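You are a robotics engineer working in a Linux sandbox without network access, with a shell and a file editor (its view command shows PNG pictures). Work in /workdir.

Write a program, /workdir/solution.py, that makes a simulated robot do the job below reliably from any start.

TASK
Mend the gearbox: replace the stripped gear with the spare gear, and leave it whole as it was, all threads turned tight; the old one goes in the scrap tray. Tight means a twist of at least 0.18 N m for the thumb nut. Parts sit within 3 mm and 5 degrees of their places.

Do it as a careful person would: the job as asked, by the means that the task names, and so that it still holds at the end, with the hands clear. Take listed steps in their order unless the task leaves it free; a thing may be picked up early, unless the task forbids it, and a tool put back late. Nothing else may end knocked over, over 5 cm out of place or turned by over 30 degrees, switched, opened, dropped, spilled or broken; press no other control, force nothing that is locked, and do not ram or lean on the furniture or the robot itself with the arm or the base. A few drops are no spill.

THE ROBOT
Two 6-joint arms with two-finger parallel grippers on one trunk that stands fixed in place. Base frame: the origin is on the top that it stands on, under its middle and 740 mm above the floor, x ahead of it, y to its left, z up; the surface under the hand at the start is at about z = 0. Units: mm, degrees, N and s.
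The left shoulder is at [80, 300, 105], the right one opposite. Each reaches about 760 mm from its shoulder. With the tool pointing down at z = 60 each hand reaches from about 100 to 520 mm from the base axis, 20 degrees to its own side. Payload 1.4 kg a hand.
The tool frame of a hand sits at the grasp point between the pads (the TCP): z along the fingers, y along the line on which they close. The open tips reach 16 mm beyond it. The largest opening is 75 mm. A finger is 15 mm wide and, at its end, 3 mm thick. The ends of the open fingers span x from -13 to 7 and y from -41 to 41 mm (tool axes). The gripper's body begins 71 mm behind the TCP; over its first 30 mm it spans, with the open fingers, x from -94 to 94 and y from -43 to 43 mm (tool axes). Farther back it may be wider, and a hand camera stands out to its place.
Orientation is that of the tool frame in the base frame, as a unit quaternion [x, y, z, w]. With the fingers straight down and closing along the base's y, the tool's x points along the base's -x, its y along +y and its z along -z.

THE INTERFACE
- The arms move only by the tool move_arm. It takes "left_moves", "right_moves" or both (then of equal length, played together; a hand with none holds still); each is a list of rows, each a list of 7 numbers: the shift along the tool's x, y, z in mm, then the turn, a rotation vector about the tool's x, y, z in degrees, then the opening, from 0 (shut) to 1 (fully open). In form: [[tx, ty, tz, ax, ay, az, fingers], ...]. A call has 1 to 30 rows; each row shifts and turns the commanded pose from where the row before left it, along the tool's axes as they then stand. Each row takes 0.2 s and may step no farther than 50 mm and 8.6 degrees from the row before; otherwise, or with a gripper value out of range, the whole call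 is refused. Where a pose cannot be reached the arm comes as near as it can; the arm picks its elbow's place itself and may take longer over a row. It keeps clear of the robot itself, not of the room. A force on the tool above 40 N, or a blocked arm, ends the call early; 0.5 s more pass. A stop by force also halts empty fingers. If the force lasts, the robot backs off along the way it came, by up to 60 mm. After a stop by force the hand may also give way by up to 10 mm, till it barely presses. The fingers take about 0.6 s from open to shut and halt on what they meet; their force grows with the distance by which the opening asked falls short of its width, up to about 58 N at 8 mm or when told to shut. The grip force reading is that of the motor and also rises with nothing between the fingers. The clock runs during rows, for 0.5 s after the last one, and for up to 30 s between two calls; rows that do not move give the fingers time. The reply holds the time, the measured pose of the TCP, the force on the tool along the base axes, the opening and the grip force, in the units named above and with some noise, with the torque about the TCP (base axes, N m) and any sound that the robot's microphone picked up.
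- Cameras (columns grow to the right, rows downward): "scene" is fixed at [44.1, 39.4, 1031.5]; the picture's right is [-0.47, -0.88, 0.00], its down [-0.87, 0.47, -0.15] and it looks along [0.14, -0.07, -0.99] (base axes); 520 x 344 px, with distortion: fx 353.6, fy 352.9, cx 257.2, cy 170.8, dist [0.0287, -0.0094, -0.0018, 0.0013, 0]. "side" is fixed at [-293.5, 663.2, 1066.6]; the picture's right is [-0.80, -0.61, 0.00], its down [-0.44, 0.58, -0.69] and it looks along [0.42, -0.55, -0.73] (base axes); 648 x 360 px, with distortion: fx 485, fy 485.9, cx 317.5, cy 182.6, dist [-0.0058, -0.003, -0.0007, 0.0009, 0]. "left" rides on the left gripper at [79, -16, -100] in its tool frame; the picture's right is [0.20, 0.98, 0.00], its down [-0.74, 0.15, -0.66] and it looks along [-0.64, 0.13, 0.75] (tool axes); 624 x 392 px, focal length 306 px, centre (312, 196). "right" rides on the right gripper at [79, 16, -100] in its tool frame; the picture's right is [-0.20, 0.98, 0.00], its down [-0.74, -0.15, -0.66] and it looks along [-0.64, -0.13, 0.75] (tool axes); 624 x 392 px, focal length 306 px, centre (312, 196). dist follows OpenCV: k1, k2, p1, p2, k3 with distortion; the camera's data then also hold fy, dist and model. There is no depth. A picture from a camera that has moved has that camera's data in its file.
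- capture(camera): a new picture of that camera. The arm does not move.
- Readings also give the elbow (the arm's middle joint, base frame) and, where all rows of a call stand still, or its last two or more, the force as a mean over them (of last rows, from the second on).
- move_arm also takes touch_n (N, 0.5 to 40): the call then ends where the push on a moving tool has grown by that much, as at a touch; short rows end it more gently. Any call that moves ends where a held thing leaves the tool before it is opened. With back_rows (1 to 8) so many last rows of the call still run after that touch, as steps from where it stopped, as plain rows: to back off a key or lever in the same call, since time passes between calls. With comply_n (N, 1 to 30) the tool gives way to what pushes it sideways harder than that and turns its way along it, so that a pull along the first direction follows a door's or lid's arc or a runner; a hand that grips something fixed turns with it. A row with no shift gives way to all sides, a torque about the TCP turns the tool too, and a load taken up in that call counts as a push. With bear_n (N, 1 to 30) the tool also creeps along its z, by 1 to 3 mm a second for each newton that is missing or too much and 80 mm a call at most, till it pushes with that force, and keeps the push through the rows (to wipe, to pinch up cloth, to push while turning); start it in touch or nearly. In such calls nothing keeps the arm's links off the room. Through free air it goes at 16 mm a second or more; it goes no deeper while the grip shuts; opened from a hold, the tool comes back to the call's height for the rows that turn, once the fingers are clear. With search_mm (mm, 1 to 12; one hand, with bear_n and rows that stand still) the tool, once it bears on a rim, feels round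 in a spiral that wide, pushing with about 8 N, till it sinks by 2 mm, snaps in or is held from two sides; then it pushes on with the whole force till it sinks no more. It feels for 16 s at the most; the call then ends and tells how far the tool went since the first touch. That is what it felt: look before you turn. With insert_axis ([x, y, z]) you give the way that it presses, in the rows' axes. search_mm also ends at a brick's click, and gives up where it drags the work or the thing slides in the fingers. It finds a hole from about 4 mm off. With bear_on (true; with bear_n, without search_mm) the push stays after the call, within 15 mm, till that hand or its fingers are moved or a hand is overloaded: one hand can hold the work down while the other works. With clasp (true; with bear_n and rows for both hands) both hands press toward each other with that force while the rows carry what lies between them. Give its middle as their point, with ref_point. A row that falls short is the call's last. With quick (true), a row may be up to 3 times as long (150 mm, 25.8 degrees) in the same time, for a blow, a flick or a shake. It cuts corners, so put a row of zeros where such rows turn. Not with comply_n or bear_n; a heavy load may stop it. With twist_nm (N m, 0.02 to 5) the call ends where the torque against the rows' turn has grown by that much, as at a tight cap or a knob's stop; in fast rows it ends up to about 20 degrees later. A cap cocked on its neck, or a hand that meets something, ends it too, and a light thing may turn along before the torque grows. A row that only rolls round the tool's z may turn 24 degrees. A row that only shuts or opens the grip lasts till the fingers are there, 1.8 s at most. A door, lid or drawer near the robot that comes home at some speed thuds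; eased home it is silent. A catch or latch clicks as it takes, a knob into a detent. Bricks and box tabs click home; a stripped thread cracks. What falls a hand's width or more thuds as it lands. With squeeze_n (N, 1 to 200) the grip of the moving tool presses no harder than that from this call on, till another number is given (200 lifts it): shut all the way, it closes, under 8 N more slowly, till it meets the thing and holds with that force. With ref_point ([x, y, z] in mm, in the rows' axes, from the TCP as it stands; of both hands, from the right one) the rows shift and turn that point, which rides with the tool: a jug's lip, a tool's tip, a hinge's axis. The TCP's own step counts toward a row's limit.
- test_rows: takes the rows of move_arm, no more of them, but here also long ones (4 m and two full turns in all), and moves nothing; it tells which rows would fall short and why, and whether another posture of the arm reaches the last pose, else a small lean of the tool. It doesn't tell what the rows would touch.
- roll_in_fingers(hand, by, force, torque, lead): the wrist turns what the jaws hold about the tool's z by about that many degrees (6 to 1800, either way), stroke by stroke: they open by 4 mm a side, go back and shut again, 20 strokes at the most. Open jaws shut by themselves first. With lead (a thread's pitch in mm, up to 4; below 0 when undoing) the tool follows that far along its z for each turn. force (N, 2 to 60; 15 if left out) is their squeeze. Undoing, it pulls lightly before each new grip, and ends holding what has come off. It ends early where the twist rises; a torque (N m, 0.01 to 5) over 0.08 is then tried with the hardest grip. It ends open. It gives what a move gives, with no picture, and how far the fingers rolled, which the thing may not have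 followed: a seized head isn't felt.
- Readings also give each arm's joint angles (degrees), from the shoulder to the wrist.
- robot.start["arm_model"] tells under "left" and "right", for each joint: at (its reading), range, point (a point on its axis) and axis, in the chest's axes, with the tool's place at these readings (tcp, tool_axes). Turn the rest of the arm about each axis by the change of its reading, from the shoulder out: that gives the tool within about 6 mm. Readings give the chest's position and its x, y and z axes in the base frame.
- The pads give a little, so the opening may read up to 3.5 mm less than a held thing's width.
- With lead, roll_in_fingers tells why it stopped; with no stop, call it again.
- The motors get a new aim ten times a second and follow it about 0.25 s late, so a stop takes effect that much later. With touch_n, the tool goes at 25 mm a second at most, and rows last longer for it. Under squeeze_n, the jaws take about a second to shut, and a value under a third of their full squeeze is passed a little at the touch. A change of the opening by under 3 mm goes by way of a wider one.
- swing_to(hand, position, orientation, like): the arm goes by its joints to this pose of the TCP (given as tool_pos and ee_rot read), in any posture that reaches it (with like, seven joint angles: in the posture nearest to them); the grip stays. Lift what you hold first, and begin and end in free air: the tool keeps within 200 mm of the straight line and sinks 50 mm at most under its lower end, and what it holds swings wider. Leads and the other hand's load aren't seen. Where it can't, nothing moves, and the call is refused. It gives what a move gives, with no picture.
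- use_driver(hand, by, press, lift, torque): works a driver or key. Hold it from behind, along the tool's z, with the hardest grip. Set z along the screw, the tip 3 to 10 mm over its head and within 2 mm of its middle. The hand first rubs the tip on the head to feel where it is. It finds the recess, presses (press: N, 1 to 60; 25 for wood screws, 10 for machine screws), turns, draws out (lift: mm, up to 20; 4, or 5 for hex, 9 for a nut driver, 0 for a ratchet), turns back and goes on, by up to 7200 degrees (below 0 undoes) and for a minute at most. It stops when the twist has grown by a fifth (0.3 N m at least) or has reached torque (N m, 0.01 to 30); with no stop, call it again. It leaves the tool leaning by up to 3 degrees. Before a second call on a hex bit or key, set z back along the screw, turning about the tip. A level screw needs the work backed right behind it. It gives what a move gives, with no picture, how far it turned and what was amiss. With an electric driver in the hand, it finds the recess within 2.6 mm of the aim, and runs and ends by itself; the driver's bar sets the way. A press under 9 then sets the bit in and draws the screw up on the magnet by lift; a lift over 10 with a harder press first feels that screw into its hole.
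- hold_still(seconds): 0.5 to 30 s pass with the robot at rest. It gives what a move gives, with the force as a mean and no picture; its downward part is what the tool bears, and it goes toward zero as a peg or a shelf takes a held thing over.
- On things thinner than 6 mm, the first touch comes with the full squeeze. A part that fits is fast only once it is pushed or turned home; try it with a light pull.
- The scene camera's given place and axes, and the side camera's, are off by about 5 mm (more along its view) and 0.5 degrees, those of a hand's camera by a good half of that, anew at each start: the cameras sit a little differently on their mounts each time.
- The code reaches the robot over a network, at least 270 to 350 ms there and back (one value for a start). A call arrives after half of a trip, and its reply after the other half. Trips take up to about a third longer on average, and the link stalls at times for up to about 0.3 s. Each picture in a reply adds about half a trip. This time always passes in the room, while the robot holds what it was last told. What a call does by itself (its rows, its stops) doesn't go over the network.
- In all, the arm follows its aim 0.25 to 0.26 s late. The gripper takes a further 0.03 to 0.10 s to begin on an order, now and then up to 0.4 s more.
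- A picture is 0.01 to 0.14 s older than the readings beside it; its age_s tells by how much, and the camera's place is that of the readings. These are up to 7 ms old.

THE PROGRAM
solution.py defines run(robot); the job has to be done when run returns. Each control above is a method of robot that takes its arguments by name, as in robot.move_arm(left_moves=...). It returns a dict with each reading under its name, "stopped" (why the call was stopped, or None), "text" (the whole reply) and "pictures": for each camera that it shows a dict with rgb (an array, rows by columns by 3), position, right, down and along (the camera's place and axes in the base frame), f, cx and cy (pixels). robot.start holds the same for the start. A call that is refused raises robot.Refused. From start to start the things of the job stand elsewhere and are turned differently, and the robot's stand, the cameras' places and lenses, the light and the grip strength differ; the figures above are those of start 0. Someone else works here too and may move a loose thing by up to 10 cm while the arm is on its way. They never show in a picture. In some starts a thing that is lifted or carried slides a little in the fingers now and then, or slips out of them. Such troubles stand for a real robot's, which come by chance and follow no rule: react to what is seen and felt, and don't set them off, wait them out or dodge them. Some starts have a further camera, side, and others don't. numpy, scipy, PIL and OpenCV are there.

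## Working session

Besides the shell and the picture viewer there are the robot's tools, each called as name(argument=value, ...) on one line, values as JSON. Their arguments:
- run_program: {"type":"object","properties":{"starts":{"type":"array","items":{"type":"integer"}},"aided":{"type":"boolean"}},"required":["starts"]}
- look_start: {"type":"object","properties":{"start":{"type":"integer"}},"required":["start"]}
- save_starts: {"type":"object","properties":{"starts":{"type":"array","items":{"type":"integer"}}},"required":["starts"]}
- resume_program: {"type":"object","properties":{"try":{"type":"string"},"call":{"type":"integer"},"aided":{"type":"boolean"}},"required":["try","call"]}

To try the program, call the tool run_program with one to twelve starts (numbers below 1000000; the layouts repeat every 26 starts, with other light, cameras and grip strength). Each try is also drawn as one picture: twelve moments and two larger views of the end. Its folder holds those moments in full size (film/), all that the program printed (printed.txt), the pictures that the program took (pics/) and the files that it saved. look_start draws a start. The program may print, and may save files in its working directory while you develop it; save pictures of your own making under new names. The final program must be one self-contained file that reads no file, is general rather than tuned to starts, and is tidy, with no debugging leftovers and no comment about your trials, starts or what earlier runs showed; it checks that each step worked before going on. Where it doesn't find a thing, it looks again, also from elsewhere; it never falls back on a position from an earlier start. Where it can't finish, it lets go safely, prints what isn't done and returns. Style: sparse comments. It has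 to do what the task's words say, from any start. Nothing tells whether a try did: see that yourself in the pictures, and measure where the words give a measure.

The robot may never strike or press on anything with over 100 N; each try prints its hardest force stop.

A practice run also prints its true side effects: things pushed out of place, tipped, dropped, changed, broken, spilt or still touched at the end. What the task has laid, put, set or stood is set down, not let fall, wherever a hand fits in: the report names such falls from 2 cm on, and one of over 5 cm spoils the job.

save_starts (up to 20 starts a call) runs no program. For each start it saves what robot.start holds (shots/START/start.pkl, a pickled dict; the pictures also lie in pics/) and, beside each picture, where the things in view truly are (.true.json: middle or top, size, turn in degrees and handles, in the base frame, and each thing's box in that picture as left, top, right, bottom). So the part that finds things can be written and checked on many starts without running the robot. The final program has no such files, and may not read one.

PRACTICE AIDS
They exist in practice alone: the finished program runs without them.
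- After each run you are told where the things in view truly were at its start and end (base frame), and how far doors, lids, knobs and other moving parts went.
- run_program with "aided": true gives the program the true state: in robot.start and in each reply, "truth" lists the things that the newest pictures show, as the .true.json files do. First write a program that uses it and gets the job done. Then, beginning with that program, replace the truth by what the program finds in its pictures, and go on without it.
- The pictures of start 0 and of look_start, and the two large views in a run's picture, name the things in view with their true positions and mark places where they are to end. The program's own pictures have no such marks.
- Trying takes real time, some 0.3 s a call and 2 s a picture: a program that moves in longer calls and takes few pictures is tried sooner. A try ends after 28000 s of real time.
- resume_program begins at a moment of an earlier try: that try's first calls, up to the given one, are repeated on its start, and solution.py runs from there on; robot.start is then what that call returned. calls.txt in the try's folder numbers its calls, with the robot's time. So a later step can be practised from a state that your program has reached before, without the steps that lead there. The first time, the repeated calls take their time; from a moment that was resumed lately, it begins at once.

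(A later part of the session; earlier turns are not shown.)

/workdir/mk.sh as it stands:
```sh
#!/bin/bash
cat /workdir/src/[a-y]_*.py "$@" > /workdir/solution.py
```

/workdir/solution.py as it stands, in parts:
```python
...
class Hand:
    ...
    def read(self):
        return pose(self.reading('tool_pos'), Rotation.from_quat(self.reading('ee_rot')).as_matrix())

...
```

```bash
cd /workdir; cat src/b_vis.py
```

```text
# ---------------------------------------------------------------- models of the things

TABLE, BLUE, DARK, BRASS, STEEL, WHITE, HOLE, OTHER = range(8)
BLUENESS = np.array([-.15, 1, .25, -1, .15, 0, np.nan, np.nan])


class Solid:
    """An upright cylinder of radius a or, with b, a slab of half sides a and b with round corners."""

    def __init__(self, stuff, z0, z1, x, a, b=None, corner=None, hole=0, edges=True, y=0.):
        self.round = b is None
        b, corner = (a, a) if self.round else (b, corner)
        self.stuff, self.z0, self.z1, self.hole, self.edges = stuff, z0, z1, hole, edges
        self.centre, self.radius, self.halves = np.array([x, y]), corner, (a, b)
        flat = np.array([a - corner, b - corner])
        sides = circle(24)
        self.normals = np.vstack([np.c_[sides, np.zeros(24)], [[0, 0, 1], [0, 0, -1]]])
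        self.offsets = np.r_[sides @ self.centre + np.abs(sides) @ flat + corner, z1, -z0]
        count = 4 * max(4, int(corner))
        outward = [circle(count, 180 / count)[:count if corner > 1 else 0]]
        rim = [np.sign(outward[0]) * flat + corner * outward[0]]
        for axis, half, length in ((np.array([0, 1]), b, flat[0]), (np.array([1, 0]), a, flat[1])):
            along = np.linspace(-length, length, int(length / 1.5) + 2)[1:-1, None] * axis[::-1]
            for sign in (1, -1):
                rim.append(along + sign * half * axis)
                outward.append(np.tile(sign * axis, (len(along), 1)))
        self.rim, self.outward = np.vstack(rim) + self.centre, np.vstack(outward)
        self.corners = np.array([[*point, z] for z in (z0, z1) for point in self.rim[::2]])
        self.mouths = [np.c_[self.centre + hole * circle(10), np.full(10, z)] for z in (z0, z1)]

    def lines(self, eye):
        """Points on the edges as seen from the eye, and the edges' directions there."""
        def level(points, outward, z):
            return np.c_[points, np.full(len(points), z), -outward[:, 1], outward[:, 0], np.zeros(len(points))]
        rows = [level(self.rim, self.outward, z) for z in (self.z1, self.z0)]
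        if self.round:
            towards = eye[:2] - self.centre
            spread = np.degrees(np.arccos(min(1, self.radius / norm(towards))))
            for angle in (bearing(towards) + spread, bearing(towards) - spread):
                x, y = self.centre + self.radius * circle(1, angle)[0]
                rows.append([[x, y, z, 0, 0, 1] for z in np.linspace(self.z0, self.z1, 8)[1:-1]])
        if self.hole:
            rows.append(level(self.centre + self.hole * circle(12), circle(12), self.z1))
        return np.vstack(rows)

    def grasps(self):
        """Frames midway between opposite faces, y across them, and the widths there."""
        middle, (a, b) = pose([*self.centre, (self.z0 + self.z1) / 2]), self.halves
        if self.round:
            frames = [middle, pose([*self.centre, self.z1 - .5])][:1 + (self.stuff == BRASS)]
            return [(T @ spin(angle), 2 * a) for T in frames for angle in range(0, 360, 15)]
        across = [(middle @ spin(angle) @ pose([x * a, 0, 0]), 2 * b) for x in (-.84, -.5, .5, .84) for angle in (0, 180)]
        return across + [(T @ pose([0, b / 2, 0], rot([angle, 0, 0])), self.z1 - self.z0) for T, _ in across for angle in (-90, 90)]

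    def contains(self, points):
        return (points @ self.normals.T < self.offsets).all(1).any()

    def hit(self, eye, rays):
        rate = rays @ self.normals.T
        t = (self.offsets - self.normals @ eye) / np.where(np.abs(rate) < 1e-9, 1e-9, rate)
        enter, leave = np.where(rate < 0, t, -np.inf).max(1), np.where(rate >= 0, t, np.inf).min(1)
        enter = np.where((enter < leave) & (enter > 0), enter, np.inf)
        stuff = np.full(len(rays), self.stuff)
        if self.hole:
            X = eye + rays * np.minimum(enter, 1e4)[:, None]
            stuff[(norm(X[:, :2] - self.centre, axis=1) < self.hole) & (X[:, 2] > self.z1 - .01)] = HOLE
        return enter, stuff


# Gearbox frame: origin on the table under the plate's middle, x from the pinion to the output gear.
STUDS, GEAR_SHAFT, OUTPUT_SHAFT = (-72, 72), -10.75, 27.05
DECK, PLATE_SEAT, NUT_SEAT, STUD_TOP, SHAFT_TOP, TRAY_RIM = 52, 81.7, 85.5, 94, 87.5, 28


def nut_model(x=0, z=0):
    return [Solid(BRASS, z + 5.5, z + 13.6, x, 12.55, hole=3.4), Solid(OTHER, z, z + 5.5, x, 7, hole=3.4, edges=False)]


def plate_model(x=0, z=0):
    """The origin is under the bush of the gear that is to be replaced."""
    bushes = [Solid(BRASS, z + 3.8, z + 13, x + u, 8.75, hole=3.2) for u in (0, OUTPUT_SHAFT - GEAR_SHAFT)]
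    return [Solid(BLUE, z, z + 3.8, x - GEAR_SHAFT, 83.8, 13.85, 7)] + bushes


def gear_model(x=0, z=0):
    steps = ((9, 17, 23, 0), (0, 9, 11, 3.2), (17, 28, 8.5, 3.2))
    return [Solid(OTHER, z + z0, z + z1, x, radius, hole=hole, edges=False) for z0, z1, radius, hole in steps]


TEETH, ROOT, WHEEL_TOP = 30, 20.63, 17
GEAR_BORE = [Solid(WHITE, WHEEL_TOP, 28, 0, 8.5, hole=3.2), Solid(WHITE, 9, WHEEL_TOP, 0, 26, edges=False)]


def tray_model():
    return [Solid(BRASS, 0, TRAY_RIM, 0, 60, 50, 10)]


def frame_model():
    solids = [Solid(DARK, 0, 4.5, 0, 96, 40.2, .5), Solid(BLUE, 48.3, DECK, 0, 86.1, 32, 7)]
    bulk = [(DECK, 60, OUTPUT_SHAFT, 28.5), (DECK, 80, OUTPUT_SHAFT, 8), (DECK, 69, -44, 12)]
    bulk += [(DECK, SHAFT_TOP, x, 3) for x in (GEAR_SHAFT, OUTPUT_SHAFT)]
    for x in STUDS:
        bulk += [(DECK, PLATE_SEAT, x, 6), (PLATE_SEAT, STUD_TOP, x, 3)]
        solids.append(Solid(DARK, 5, 47, x, 7, 18, .5, edges=False))
    bolts = [Solid(OTHER, 4.5, 8.5, x, 5, edges=False, y=y) for x in (-86.5, 86.5) for y in (-31, 31)]
    return solids + bolts + [Solid(OTHER, *shape, edges=False) for shape in bulk]


# In the tool frame, y counted from the pad: the fingers' hulls, and their outlines as the hand camera sees them.
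FINGER_HULLS = [
    np.array([[8, 0, 13.5], [8, 2.3, 13.5], [3, -1.2, 14.5], [-6, -1.5, 11], [-6, 2, 11], [8, 6.8, -13], [8, 0, -13],
              [-25, 0, -13], [-25, 7, -13]]),
    np.array([[8, 6.8, -13], [8, 0, -13], [-25, 0, -13], [-25, 7, -13], [8, 23.5, -52], [8, 25, -60], [8, 3, -60],
              [-70, 1, -62], [-70, 20, -62]])]
FINGER_OUTLINES = np.array([
    [[-40.1, .72, -28.93], [-8.81, -1.06, 7.97], [3.35, -.92, 13.78], [7.67, .09, 13.02], [7.79, 1.74, 12.76],
     [7.65, 6.52, -13.54], [7.86, 18.37, -42.18]],
    [[-40.1, .83, -28.92], [-4.46, -1.14, 10.92], [3.39, -.42, 13.61], [7.47, .11, 12.86], [7.94, 1.86, 12.83],
     [7.83, 6.6, -13.41], [7.98, 18.47, -42.15]]])


PAD = np.array([.5, 0, 7])


@lru_cache
def hand_points(width):
    """Points on the fingers, the gripper's body and the wrist, in the tool frame."""
    hulls = [(hull + [0, width / 2, 0]) * [1, k, 1] for hull in FINGER_HULLS for k in (1, -1)]
    fingers = [a + share * (b - a) for hull in hulls for a, b in combinations(hull, 2) for share in (0, .25, .5, .75, 1)]
    body = np.mgrid[-94:94:16j, -43:43:8j, -71:-101:2j].reshape(3, -1).T
    wrist = np.mgrid[-40:40:5j, -40:40:5j, -130:-220:4j].reshape(3, -1).T
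    return np.vstack([np.unique(np.round(fingers), axis=0), body, wrist])


# ---------------------------------------------------------------- pictures

def sample(image, pixels):
    count = pixels.size // 2
    grid = np.resize(pixels.astype(np.float32), (count // 512 + 1, 512, 2))
    values = cv2.remap(image, grid, None, cv2.INTER_LINEAR, borderMode=cv2.BORDER_REPLICATE)
    return values.reshape(grid.size // 2, -1)[:count].reshape(pixels.shape[:-1] + image.shape[2:])


def given_pose(picture):
    axes = np.c_[picture['right'], picture['down'], picture['along']]
    return pose(picture['position'], Rotation.from_matrix(axes).as_matrix())


GRID_STEP = 2
GRID = np.moveaxis(np.mgrid[-100:700:GRID_STEP, -700:700:GRID_STEP], 0, -1)
LEVELS = np.arange(0, 121, 3)

# Tests on log(blue / red), log(green / red) and log(brightness), each less the table's.
COLOURS = dict(
    any=lambda b, g, light: True,
    bare=lambda b, g, light: (np.abs(b) < .045) & (np.abs(g) < .028) & (light > -.7),
    white=lambda b, g, light: (b > .055) & (b < .22) & (np.abs(g - .03) < .06) & (light > -.6),
    shaded_white=lambda b, g, light: (b > .04) & (b < .22) & (np.abs(g - .03) < .06) & (light > -.7),
    blue=lambda b, g, light: b > .35,
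    blue_and_brass=lambda b, g, light: (b > .35) | (b < -.25) & (g > .7 * b),
    red=lambda b, g, light: (g < -.4) & (g < .7 * b),
    brass=lambda b, g, light: (b < -.25) & (g > .36 * b),
    brown=lambda b, g, light: (b < -.25) & (g < .3 * b) & (g > .7 * b))


ALIKE = dict(white=[OTHER, DARK], blue=[BLUE, DARK], brass=[BRASS, OTHER], brown=[BRASS, OTHER])


def cells(points):
    index = np.round((np.asarray(points)[..., :2] - GRID[0, 0]) / GRID_STEP).astype(int)
    return tuple(np.moveaxis(np.clip(index, 0, np.array(GRID.shape[:2]) - 1), -1, 0))


def disc(diameter):
    return cv2.getStructuringElement(cv2.MORPH_ELLIPSE, (int(diameter / GRID_STEP) | 1,) * 2)


def contours(plan):
    return cv2.findContours(plan, cv2.RETR_EXTERNAL, cv2.CHAIN_APPROX_SIMPLE)[0]


class Match:
    """A fitted model: its parameters, their information matrix, and the share of its edge points found."""

    def __init__(self, x, information=None, share=0., count=0):
        self.x, self.information, self.share, self.count, self.enough = x, information, share, count, .6

    def __bool__(self):
        return bool(self.share > self.enough and self.count >= 15)


class View:
    """A picture and its camera's pose. A scene is a list of solids with their poses in the camera's frame."""

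    def __init__(self, picture, place=None, table=None):
        self.place = given_pose(picture) if place is None else place
        self.focal = np.array([picture['f'], picture.get('fy', picture['f'])])
        self.middle = np.array([picture['cx'], picture['cy']]) - .5
        self.lens = picture.get('dist')
        self.rgb = picture['rgb'].astype(np.float32)
        r, g, b = cv2.split(cv2.GaussianBlur(self.rgb, (0, 0), .7))
        self.cues = np.dstack([np.clip((b - r) / (r + g + b + 20) / .3, -1, 1), np.log(r + g + b + 30)])
        r, g, b = np.log([r + 8, g + 8, b + 8])
        self.tint, self.table = np.dstack([b - r, g - r, (r + g + b) / 3]), table
        self.mask = np.ones(r.shape, np.uint8)
        self.mask[3:-3, 3:-3] = 0

    def pixels(self, T, X):
        Y = apply(T, X)
        p = Y[..., :2] / np.maximum(Y[..., 2:], 1)
        if self.lens is not None:
            k1, k2, p1, p2, k3 = self.lens
            r2 = np.minimum((p ** 2).sum(-1, keepdims=True), 1.5)
            p = p * (1 + r2 * (k1 + r2 * (k2 + r2 * k3)) + 2 * (p @ [[p2], [p1]])) + r2 * [p2, p1]
        return p * self.focal + self.middle

    def hidden(self, pixels):
        column, row = np.moveaxis(np.clip(np.round(pixels), 0, np.array(self.mask.shape[::-1]) - 1).astype(int), -1, 0)
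        return self.mask[row, column] > 0

    def hide_hand(self, mount, width):
        half, sign = width / 2, np.sign(mount[1, 3])
        hulls = [(hull + [0, half, 0]) * [1, k, 1] for hull in FINGER_HULLS for k in (1, -1)]
        for ys, zs in (((-half - 25, 38 - half), (-59, -80)), ((-45, half + 22), (-67, -85))):
            hulls.append([[x, sign * y, z] for x in (7, -60) for y in ys for z in zs])
        hand = np.zeros_like(self.mask)
        for hull in hulls:
            cv2.fillConvexPoly(hand, cv2.convexHull(np.round(self.pixels(inv(mount), hull)).astype(np.int32)), 1)
        hand[int(.93 * len(hand)):] = 1
        self.mask |= cv2.dilate(hand, np.ones((3, 3), np.uint8))

    def tints(self, points, z):
        """The tints of these points at this height, and whether they are in sight."""
        X = np.concatenate([points, np.full(points.shape[:-1] + (1,), z)], -1)
        p = self.pixels(inv(self.place), X)
        return sample(self.tint, p), ~self.hidden(p) & ((X - self.place[:3, 3]) @ self.place[:3, 2] > 20)

    def table_tint(self):
        """The commonest tint in front of the robot."""
        tints, seen = self.tints(np.mgrid[100:340:12, -330:330:12].reshape(2, -1).T, 0)
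        tints = tints[seen]
        votes = (np.abs(tints[:, None] - tints) < [.03, .02, .5]).all(2)
        return np.median(tints[votes[votes.sum(1).argmax()]], 0)

    def plan(self, colour, z):
        """Where on the GRID this colour is seen, were everything at this height."""
        tints, seen = self.tints(GRID, z)
        return (COLOURS[colour](*np.moveaxis(tints - self.table, -1, 0)) & seen).astype(np.uint8)

    def patches(self, colour, z, length, width, tolerance=.25):
        """Poses of the patches of about this size that show this colour and have bare table round them."""
        own, bare, found = self.plan(colour, z), self.plan('bare', z), []
        other = self.plan('any', z) - bare
        for plan, crack, neck in ((own, width / 4, 6), (own, 0, 6), (own, 0, .7 * width), (other, 0, 6), (other, 0, .7 * width)):
            joined = cv2.morphologyEx(plan, cv2.MORPH_CLOSE, disc(crack))
            cv2.drawContours(joined, contours(joined), -1, 1, cv2.FILLED)
            for contour in contours(cv2.morphologyEx(joined, cv2.MORPH_OPEN, disc(neck))):
                points = GRID[contour[:, 0, 1], contour[:, 0, 0]].astype(np.float32)
                centre, (a, b), angle = cv2.minAreaRect(points)
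                a, b, angle = (a, b, angle) if a > b else (b, a, angle + 90)
                misfit = np.abs(np.log(np.array([a + GRID_STEP, b + GRID_STEP]) / [length, width])).max()
                new = all(norm(T[:2, 3] - centre) > width / 2 for T in found)
                if new and misfit < tolerance and cv2.contourArea(points) > .55 * a * b:
                    T, ring = pose([*centre, 0]) @ spin(angle), np.c_[circle(40) * [a, b], np.zeros(40)]
                    around = cells(apply(T, ring * (.6 + 12 / np.array([a, b, 1]))))
                    within = cells(apply(T, np.vstack([ring * share for share in (.15, .3, .42)])))
                    if bare[around].mean() > .3 and own[within].mean() > .15:
                        found.append(T)
        return found

    def paint(self, canvas, T, points, value=1, corner=(0, 0)):
        """Fill the points' hull on a canvas that begins at this pixel."""
        if apply(T, points)[:, 2].min() > 5:
            p = np.clip(self.pixels(T, points) - corner, -2000, 2000)
            cv2.fillConvexPoly(canvas, cv2.convexHull(np.int32(16 * p)), value, shift=4)

    def clear_of(self, plan):
        """For each pixel, whether its ray gets down to the table without passing low over these cells of the GRID."""
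        pixels = np.moveaxis(np.indices(self.mask.shape)[::-1], 0, -1)
        rays = np.dstack([(pixels - self.middle) / self.focal, np.ones(self.mask.shape)]) @ self.place[:3, :3].T
        rays /= np.minimum(rays[..., 2:], -.01)
        return ~np.any([plan[cells(self.place[:3, 3] + rays * (z - self.place[2, 3]))] for z in (0, 40, 90)], 0)

    def evidence(self, colour, scene, allowed=True):
        """For each pixel, from 1 to -1: how much it speaks for something of this colour that is not in the scene."""
        b, g, light = np.moveaxis(self.tint - self.table, -1, 0)
        table = np.float32((np.abs(b + .03) < .08) & (np.abs(g) < .05) & (light > -.8) & (self.mask == 0))
        b, light = (x - cv2.blur(x * table, (141, 141)) / (cv2.blur(table, (141, 141)) + .02) for x in (b, light))
        own = cv2.medianBlur(np.uint8(COLOURS['shaded_white' if colour == 'white' else colour](b, g, light)), 3) > 0
        known, alike = np.zeros_like(self.mask), np.zeros_like(self.mask)
        for solids, T in scene:
            for solid in solids:
                self.paint(known, T, solid.corners)
                if solid.stuff in ALIKE[colour]:
                    self.paint(alike, T, solid.corners)
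        alike = cv2.dilate(alike, np.ones((5, 5), np.uint8))
        return np.float32(np.where(own, (1 - .95 * alike) * (known | allowed), .6 * known - 1) * (1 - self.mask))

    def darkness(self):
        light = self.cues[..., 1]
        return np.clip((cv2.GaussianBlur(light, (0, 0), 8) - light - .1) / .15, -1, 1) * (1 - self.mask)

    def weigh(self, layers, solids, T):
        """The evidence for the solids at T, in square mm. There is a layer of it for each solid, and one for holes."""
        p, eye = self.pixels(T, np.vstack([solid.corners for solid in solids])), inv(T)[2, 3]
        (x0, y0), (x1, y1) = np.clip([p.min(0), p.max(0) + 2], 0, np.array(self.mask.shape[::-1]) - [[1], [0]]).astype(int)
        labels = np.zeros((max(y1 - y0, 1), max(x1 - x0, 1)), np.uint8)
        for label, solid in sorted(enumerate(solids, 1), key=lambda pair: -abs(pair[1].z0 + pair[1].z1 - 2 * eye)):
            self.paint(labels, T, solid.corners, label, (x0, y0))
            if solid.hole and not solid.z0 < eye < solid.z1:
                self.paint(labels, T, solid.mouths[int(eye > solid.z0)], len(layers), (x0, y0))
        total = sum(layer[y0:, x0:][:len(labels), :labels.shape[1]][labels == label].sum() for label, layer in enumerate(layers, 1))
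        return total * (apply(T, solids[0].corners)[:, 2].mean() / self.focal[0]) ** 2

    def rings(self, T, radii, z):
        """The brightness along circles round the z axis of T."""
        X = np.array([np.c_[radius * circle(84), np.full(84, z)] for radius in radii])
        return sample(self.cues[..., 1], self.pixels(inv(self.place) @ T, X))

    def cast(self, scene, pixels):
        """Depth and stuff at these pixels."""
        rays = np.c_[(pixels - self.middle) / self.focal, np.ones(len(pixels))]
        depth, stuff = np.full(len(rays), np.inf), np.full(len(rays), TABLE)
        for solids, T in scene:
            eye, turned = inv(T)[:3, 3], rays @ T[:3, :3]
            for solid in solids:
                distance, found = solid.hit(eye, turned)
                nearer = distance < depth
                depth[nearer], stuff[nearer] = distance[nearer], found[nearer]
        return depth, stuff

    def across(self, T, lines):
        """Pixels of edge points, and the directions across the edges."""
        p = self.pixels(T, lines[:, :3])
        along = self.pixels(T, lines[:, :3] + .1 * lines[:, 3:]) - p
        return p, along[:, ::-1] * [1, -1] / (norm(along, axis=1)[:, None] + 1e-12)

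    def outline(self, solids, T, others):
        """The model's edge points that are in sight, and the step in blueness or brightness due at each."""
        lines = np.vstack([solid.lines(inv(T)[:3, 3]) for solid in solids if solid.edges])
        (p, n), z = self.across(T, lines), apply(T, lines[:, :3])[:, 2]
        keep = (z > 20) & ~(self.hidden(p) | self.hidden(p + 2 * n) | self.hidden(p - 2 * n))
        lines, p, n, z = lines[keep], p[keep], n[keep], z[keep]
        depth, stuff = self.cast([(solids, T), *others], np.vstack([p + k * n for k in (0, -.6, .6, -2.5, 2.5)]))
        _, before, after, well_before, well_after = stuff.reshape(5, -1)
        change = np.nan_to_num(BLUENESS[after] - BLUENESS[before])
        step = np.c_[np.sign(change) * (np.abs(change) >= .7), np.zeros(len(p))]
        for dark, light in ((DARK, TABLE), (HOLE, BRASS), (HOLE, WHITE), (DARK, WHITE)):
            step[:, 1] += 1. * ((before == dark) & (after == light)) - ((after == dark) & (before == light))
        keep = (depth[:len(p)] > z - 1.5) & (before == well_before) & (after == well_after) & step.any(1)
        return lines[keep], step[keep]

    def edges(self, p, n, step, reach):
        """The picture's edges nearest to these pixels, and how clear they are."""
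        t = np.arange(-reach, reach + .01, .5)
        P, half = p[:, None] + t[:, None] * n[:, None], 1.25 * n[:, None]
        rise = ((sample(self.cues, P + half) - sample(self.cues, P - half)) * step[:, None]).sum(2) * ~self.hidden(P)
        best = (rise * (1 - .35 * (t / reach) ** 2)).argmax(1)
        clear = np.clip((rise[np.arange(len(p)), best] - .08) / .2, 0, 1)
        p, t = p + t[best][:, None] * n, np.arange(-3, 3.01, .25)
        colours = sample(self.rgb, p[:, None] + t[:, None] * n[:, None])
        profile = (colours * (colours[:, -7:].mean(1) - colours[:, :7].mean(1))[:, None]).sum(2)
        slope = (profile[:, 4:] - profile[:, :-4])[:, 3:-3]
        weight = np.clip(slope - .5 * slope.max(1)[:, None], 0, None)
        return p + (weight @ t[5:-5] / (weight.sum(1) + 1e-6))[:, None] * n, clear

    def roots(self, T, others, reach):
        """Like edges, for a gear's root circle: where the pattern of the teeth begins."""
        outward = circle(TEETH)
        lines = np.c_[ROOT * outward, np.full(TEETH, WHEEL_TOP), outward[:, ::-1] * [-1, 1], np.zeros(TEETH)]
        radii = ROOT + np.arange(-reach / 2 - 1.5, reach / 2 + 1.51, .125)
        around = circle(8 * TEETH)[(8 * np.arange(TEETH)[:, None] + np.arange(-7, 8)) % (8 * TEETH)]
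        X = radii[:, None, None] * around[:, None]
        P = self.pixels(T, np.concatenate([X, np.full(X.shape[:-1] + (1,), WHEEL_TOP)], -1))
        colours = sample(self.rgb, P)
        wave = np.exp(1j * np.pi / 4 * np.arange(-7, 8)) * (8 - np.abs(np.arange(-7, 8))) / 32
        strength = norm(np.einsum('krac,a->krc', colours, wave), axis=2) / (norm(colours.mean((1, 2)), axis=1) + 20)[:, None]
        rise = strength[:, 12:] - strength[:, :-12] - .5 * strength[:, :-12]
        best = rise.argmax(1)[:, None] + np.arange(13)
        slope = np.clip(np.diff(np.take_along_axis(strength, best, 1)), 0, None) ** 2 + 1e-12
        radius = (slope * (radii[best[:, 1:]] - .0625)).sum(1) / slope.sum(1)
        found = self.pixels(T, np.c_[radius[:, None] * outward, lines[:, 2]])
        depth = self.cast([([Solid(OTHER, WHEEL_TOP, 28, 0, 8.5)], T), *others], self.pixels(T, lines[:, :3]))[0]
        keep = (depth > apply(T, lines[:, :3])[:, 2]) & ~self.hidden(P[:, len(radii) // 2 - 8::8, 2:-2][:, :4]).any((1, 2))
        return lines[keep], found[keep], np.clip((rise.max(1) - .01) / .03, 0, 1)[keep]

    def trace(self, lines, step, T, reach):
        return (lines, *self.edges(*self.across(T, lines), step, reach))

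    def snap(self, trace, place, x, sigma, stages):
        """Change the pose place(x) till the model's edge points lie where trace(pose, reach) finds them."""
        for reach, scale in stages:
            lines, found, clear = trace(place(x), reach)
            if len(lines) < 10:
                return Match(x)
            n = self.across(place(x), lines)[1]

            def residual(y):
                return ((self.pixels(place(y), lines[:, :3]) - found) * n).sum(1)
            x, information = refine(residual, x, sigma, clear, scale)
        good = (np.abs(residual(x)) < 1) & (clear > .3)
        return Match(x, information, good.mean(), good.sum())

    def fit_gear(self, place, sigma, reach, others=(), tries=(np.zeros(6),)):
        def trace(T, span):
            bore = self.trace(*self.outline(GEAR_BORE, T, others), T, min(span, 4))
            return [np.concatenate(both) for both in zip(bore, self.roots(T, others, span))]
        stages = ((reach, reach / 2), (7, 3), (5, 2), (3, 1.2), (2, .8), (2, .7))
        return max((self.snap(trace, place, x, np.array(sigma, float), stages) for x in tries), key=lambda m: m.count)

    def fit(self, solids, place, sigma, reach, others=(), tries=(np.zeros(6),)):
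        """Fit the model at place(x); it may lie up to reach pixels from where one of the tries puts it."""
        sigma = np.array(sigma, float)
        lines, step = self.outline(solids, place(tries[0]), others)
        if len(lines) < 10:
            return Match(tries[0])
        lines, step = lines[::len(lines) // 200 + 1], step[::len(lines) // 200 + 1]
        cues, span = cv2.GaussianBlur(self.cues, (0, 0), 1.5), 2 * np.arange(-(reach // 2), reach // 2 + 1)
        shifts, results = np.stack(np.meshgrid(span, span), -1).reshape(-1, 1, 2), []
        for x in tries:
            p, n = self.across(place(x), lines)
            rise = ((sample(cues, p + shifts + 2.5 * n) - sample(cues, p + shifts - 2.5 * n)) * step).sum(2)
            score = (np.clip(rise, -.3, .6) * ~self.hidden(p + shifts)).mean(1)
            results.append((score.max(), x, p + shifts[score.argmax()]))
        _, x, found = max(results, key=lambda result: result[0])
        x, _ = refine(lambda y: (self.pixels(place(y), lines[:, :3]) - found).ravel(), x, sigma, .01)
        stages = ((7, 4), (5, 2.5), (3, 1.5), (2, .8), (2, .7))
        return self.snap(lambda T, span: self.trace(*self.outline(solids, T, others), T, span), place, x, sigma, stages)

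    def fit_mount(self, mount, width):
        """The hand camera's true place on the gripper, from the fingers' outlines."""
        lines, sign = [], np.sign(mount[1, 3])
        for corners, k in zip(FINGER_OUTLINES, (sign, -sign)):
            corners = (corners + [0, width / 2, 0]) * [1, k, 1]
            for a, b, count in zip(corners, corners[1:], (24, 3, 0, 2, 12, 14)):
                lines += [[*(a + (b - a) * (.08 + .84 * (i + .5) / count)), *(k * (b - a) / norm(b - a))]
                          for i in range(count)]
        lines = np.array(lines)
        shifts = np.mgrid[-6:6.1:.75, -6:6.1:.75, -14:14.1:1.5].reshape(3, -1).T
        p, n = self.pixels(pose(), apply(inv(mount), lines[:, :3]) - shifts[:, None]), self.across(inv(mount), lines)[1]
        light = cv2.GaussianBlur(self.cues[..., 1], (0, 0), 1.5)
        score = np.clip(sample(light, p + 2 * n) - sample(light, p - 2 * n), -.2, .4).mean(1)
        step = np.tile([0, 1.], (len(lines), 1))
        return self.snap(lambda T, span: self.trace(lines, step, T, span), lambda x: inv(mount @ delta(x)),
                         np.r_[shifts[score.argmax()], 0, 0, 0], np.array([3, 3, 6, .15, .15, .15]),
                         ((5, 2), (3, 1), (2, .5)))
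```

```bash
cd /workdir; ./mk.sh; python -c "import ast,sys; ast.parse(open('solution.py').read())"; cp -r src old/src_ctx7; wc solution.py; cat src/z_dev.py src/zz_drop.py
```

```text
 1819 11143 92599 solution.py


import pickle, os, sys, time, traceback
np.set_printoptions(precision=2, suppress=True, linewidth=200)
LOG = []; TXT = []
class Spy:
    def __init__(s, robot):
        s.r = robot; s.start = robot.start; s.Refused = robot.Refused; s.calls = 0; s.truth = robot.start.get('truth'); s.clock = robot.start['clock']
    def __getattr__(s, name):
        def call(**kw):
            r = getattr(s.r, name)(**kw); s.calls += 1; s.clock = r.get('clock', s.clock)
            if r.get('truth'): s.truth = r['truth']
            e = dict(call=s.calls, name=name, kw=kw, r={k: v for k, v in r.items() if k != 'pictures'}, where=[f.name for f in traceback.extract_stack()[-16:-1] if f.name != 'g'])
            if r.get('pictures'): e['r']['pictures'] = {k: dict(p, rgb=cv2.imencode('.png', p['rgb'])[1]) for k, p in r['pictures'].items()}
            j = JOB[0]
            if j and j.hand:
                h = next((h for h in j.hands if h.side == kw.get('camera')), j.hand)
                if name == 'capture': e.update(tool=h.tool, mount=h.mount, width=h.width, table=h.table, box=j.box, hold=h.hold, held=h.held and j.things.index(h.held), parts=[(p.pose, p.fitted) for p in j.things])
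            LOG.append(e)
            extra = [l for l in r['text'].split('\n') if l and not l.startswith(('left_', 'right_', 'chest', 'clock', 'stops so', 'right joints', 'left joints'))]
            if extra and name not in ('capture', 'test_rows'): (say if any(w in str(extra) for w in ('twist', 'torque grew', 'left the tool')) else loud)('  !!', extra)
            return r
        return call
JOB = [None]; SPY = [None]; real_print = print
def say(*a): TXT.append(' '.join(map(str, (f'[{SPY[0].calls} {SPY[0].clock:.0f}s]', *a))))
def loud(*a):
    if not SPY[0]: return real_print(*a)
    say(*a); real_print(TXT[-1][:150])
print = loud
def true(name, near=None):
    ts = [t for t in SPY[0].truth or [] if t['name'] == name]
    if near is not None: ts.sort(key=lambda t: norm(np.array(t['centre'][:2]) - near[:2]))
    return ts and (ts[0]['centre'], ts[0]['yaw'], ts[0]['tilt'])
def trace(cls, name, show, before=None):
    f = getattr(cls, name)
    def g(self, *a, **k):
        if before and SPY[0]: before(self, *a, **k)
        r = f(self, *a, **k); s = SPY[0] and show(self, r, *a, **k)
        if s is not None: say(name, *s)
        return r
    g.__name__ = name
    setattr(cls, name, g)
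def snapshot(job):
    ix = lambda o, L: next((i for i, p in enumerate(L) if p is o), None)
    return pickle.dumps(dict(hands=[{k: v for k, v in h.__dict__.items() if k not in ('kin', 'robot', 'reply', 'held')} | dict(kin=h.kin.__dict__, held=ix(h.held, job.things), reply={k: v for k, v in h.reply.items() if k != 'pictures'}) for h in job.hands],
        hand=ix(job.hand, job.hands), parts=[{k: v for k, v in p.__dict__.items() if k not in ('model', 'solids', 'points', 'middle', 'colours')} for p in job.things], rest={k: v for k, v in job.__dict__.items() if isinstance(v, (np.ndarray, int, float, str, tuple))} | dict(cameras=job.cameras)))
def save(job):
    os.makedirs('states', exist_ok=True); import zlib
    open(f'states/{SPY[0].calls}.pkl', 'wb').write(zlib.compress(snapshot(job))); STATES[SPY[0].calls] = zlib.compress(snapshot(job))
STATES = {}
def load(robot, run, call):
    import zlib
    st = pickle.loads(zlib.decompress(pickle.load(open(f'/workdir/runs/{run}/states.pkl', 'rb'))[call])); shot = pickle.load(open('/workdir/shots/0/start.pkl', 'rb'))
    class R: start = shot
    job = Job(R); job.robot = robot
    for h, d in zip(job.hands, st['hands']):
        h.kin.__dict__.update(d.pop('kin')); h.__dict__.update(d); h.robot = robot; h.held = None if h.held is None else job.things[h.held]
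    job.hand = None if st['hand'] is None else job.hands[st['hand']]
    for p, d in zip(job.things, st['parts']): p.__dict__.update({k: v for k, v in d.items() if k not in ('patch', 'width', 'grip')})
    job.__dict__.update(st['rest'])
    return job
def save(job):
    import zlib; STATES[SPY[0].calls] = zlib.compress(snapshot(job))
def dump():
    pickle.dump(LOG, open('log.pkl', 'wb')); pickle.dump(STATES, open('states.pkl', 'wb')); open('trace.txt', 'w').write('\n'.join(TXT) + '\n')
def begin(label):
    def before(s, *a, **k): save(s); say('==', label, *[p.name for p in a if isinstance(p, Thing)])
    return before
for name in ('remove', 'scrap', 'install', 'fasten', 'recover', 'park', 'find', 'screw', 'rescue'): trace(Job, name, lambda *a, **k: None, begin(name))
trace(Job, 'sight', lambda s, r, *a, **k: (f'{r[1].share:.2f} {r[1].count}', r[1].x))
trace(Job, 'measure', lambda s, r, p, *a, **k: (p.name, bool(r), f'{r.share:.2f} {r.count}', r.x, *([] if p.pose is None else [p.pose[:3, 3], f'tilt {slant(p.pose):.1f}', true(p.name, p.pose[:3, 3])])))
trace(Hand, 'settle', lambda s, r, *a, **k: (f'{r:.2f}', s.lag))
trace(Hand, 'check_camera', lambda s, r: (s.mount[:3, 3], s.table))
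trace(Job, 'close_on', lambda s, r, p, *a, **k: (p.name, s.hand.width, s.hand.reading('grasp_force'), s.hand.hold[:3, 3]))
trace(Job, 'stroke', lambda s, r, n, *a, **k: s.hand.held and ((s.hand.tool @ s.hand.hold)[:3, 3] - n.pose[:3, 3], s.hand.reading('wrist_force'), s.hand.reading('wrist_torque')[2], s.hand.width))
trace(Job, 'pull_off', lambda s, r, n, h: (r, (s.hand.tool @ s.hand.hold)[:3, 3] - n.pose[:3, 3], true('thumb nut', n.pose[:3, 3])))
trace(Job, 'tighten', lambda s, r, n, h: (r, round(h), round(s.hand.heading(s.hand.tool)), s.hand.reading('wrist_torque')[2], n.pose[2, 3].round(1)))
trace(Job, 'push', lambda s, r, h: (r, round(h), s.height().round(1), s.hand.reading('wrist_force')))
trace(Job, 'thread_on', lambda s, r, *a: (s.height().round(1), s.hand.reading('wrist_force')))
trace(Job, 'lower', lambda s, r, *a: (apply(s.hand.tool @ s.hand.hold, s.hand.held.points)[:, 2].min().round(1), s.hand.reading('wrist_force'), s.hand.tool[:3, 3], f'{slant(s.hand.tool @ DOWN):.0f}'))
trace(Job, 'free_spot', lambda s, r, *a: (r[:3, 3], round(s.laying(s.hand.held, s.hand.hold, s.hand.span)[0])))
trace(Job, 'make_out', lambda s, r, p, point: (p.name, r, point, *([apply(p.pose, p.middle), round(slant(p.pose)), true(p.name, p.pose[:3, 3])] if r else [])))
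trace(Job, 'track', lambda s, r, p, v: (r, apply(p.pose, p.middle), true(p.name, p.pose[:3, 3])))
trace(Job, 'inverted', lambda s, r, p, v: (p.name, true(p.name, p.pose[:3, 3])) if r else None)
trace(Job, 'in_tray', lambda s, r: (r,))
trace(Job, 'any_shove', lambda s, r, p: (apply(inv(s.box), r[0][0][:3, 3]), apply(inv(s.box), r[0][-1][:3, 3]), round(slant(r[0][0] @ DOWN)), r[1], s.hand.solve(r[0][0])))
trace(Job, 'any_grasp', lambda s, r, p: r and (f'w {r[2]:.0f} lean {slant(p.pose @ r[0] @ DOWN):.0f} cam {(p.pose @ r[0])[2, 0]:.1f} heading {s.hand.heading(p.pose @ r[0]):.0f}', apply(inv(r[1]), PAD), s.hand.solve(p.pose @ r[0])))
trace(Job, 'approach', lambda s, r, p: (p.pose[:2, 3], r))
trace(Job, 'survey', lambda s, r: (s.box[:2, 3], bearing(s.box[:2, 0]).round(1), s.spare.pose[:2, 3], s.tray.pose[:2, 3], s.hand.errors))
def run(robot):
    robot = SPY[0] = Spy(robot); job = JOB[0] = Job(robot)
    try: job.mend(); loud('end')
    finally: dump()
def revive(robot, run, call):
    """State at an arbitrary call: the last saved one, with the commands since replayed."""
    first = max(s for s in pickle.load(open(f'/workdir/runs/{run}/states.pkl', 'rb')) if s <= call); job = load(robot, run, first)
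    for e in pickle.load(open(f'/workdir/runs/{run}/log.pkl', 'rb'))[first:call]:
        if 'parts' in e:
            for p, (T, f) in zip(job.things, e['parts']): p.pose, p.fitted = T, f
        for h in job.hands:
            if e['name'] == 'move_arm' and h.side + '_moves' in e['kw']:
                h.reply = e['r']
                for row in e['kw'][h.side + '_moves']: h.command = h.command @ delta(np.array(row[:6])); h.opening = row[6]
                if e['r']['stopped']: h.command = h.read
    return job


import random
DROP = dict(left=None, high=True, count={})
LIMIT = {'thumb nut': 4, 'spare gear': 2, 'bearing plate': 2, 'stripped gear': 1}
_getattr = Spy.__getattr__
def __getattr__(s, name):
    call = _getattr(s, name)
    if name != 'move_arm': return call
    def move(**kw):
        job = JOB[0]; h = job.hand; key = h and h.side + '_moves'
        if h and not h.held: DROP['left'] = None
        if not (h and DROP['left'] is not None and key in kw and h.held and not h.held.fitted and kw[key][-1][6] == 0): return call(**kw)
        rows, T = [list(r) for r in kw[key]], h.command
        for k, row in enumerate(rows):
            T = T @ delta(row[:6]); X = (h.tool @ inv(h.read) @ T @ h.hold)[:3, 3]
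            if (X[2] > 50) == DROP['high']: DROP['left'] -= 1
            if DROP['left'] < 0: break
        else: return call(**kw)
        DROP['left'] = None; name = h.held.name; k = max(k - 1, 0); DROP['count'][name] = DROP['count'].get(name, 0) + 1
        rows = (rows + [[0] * 7] * 6)[:min(k + 6, 30)]; rows = [list(r) for r in rows]
        for row in rows[k:k + 2]: row[6] = (h.width + 4) / 75
        r = call(**{**kw, key: rows}); r = dict(s.hold_still(seconds=2)); s.capture(camera='scene')
        others = [t.pose[:3, 3] if not t.fitted else job.home(t)[:3, 3] for t in job.things if t.name == name and t is not h.held and t.pose is not None]
        ts = [t for t in s.truth if t['name'] == name and all(norm(t['centre'][:2] - o[:2]) > 16 for o in others)]
        loud('DROP', name, apply(inv(job.box), X).round().astype(int), '->', *([apply(inv(job.box), ts[0]['centre']).round().astype(int), ts[0]['tilt']] if ts else ['unseen']))
        r['stopped'] = 'the held thing left the tool'
        return r
    return move
Spy.__getattr__ = __getattr__
def arm(job, T):
    name = job.hand.held.name
    if DROP['count'].get(name, 0) < LIMIT[name] and 'rescue' not in [f.name for f in traceback.extract_stack()] and random.random() < .6:
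        DROP.update(high=True, left=random.randint(0, 14))
trace(Job, 'carry', lambda *a: None, arm)
_run = run
def run(robot):
    random.seed(int(robot.start['pictures']['scene']['rgb'].sum()))
    _run(robot)
```

```bash
cd /workdir; ./mk.sh src/z_dev.py
```

```text
(no output)
```

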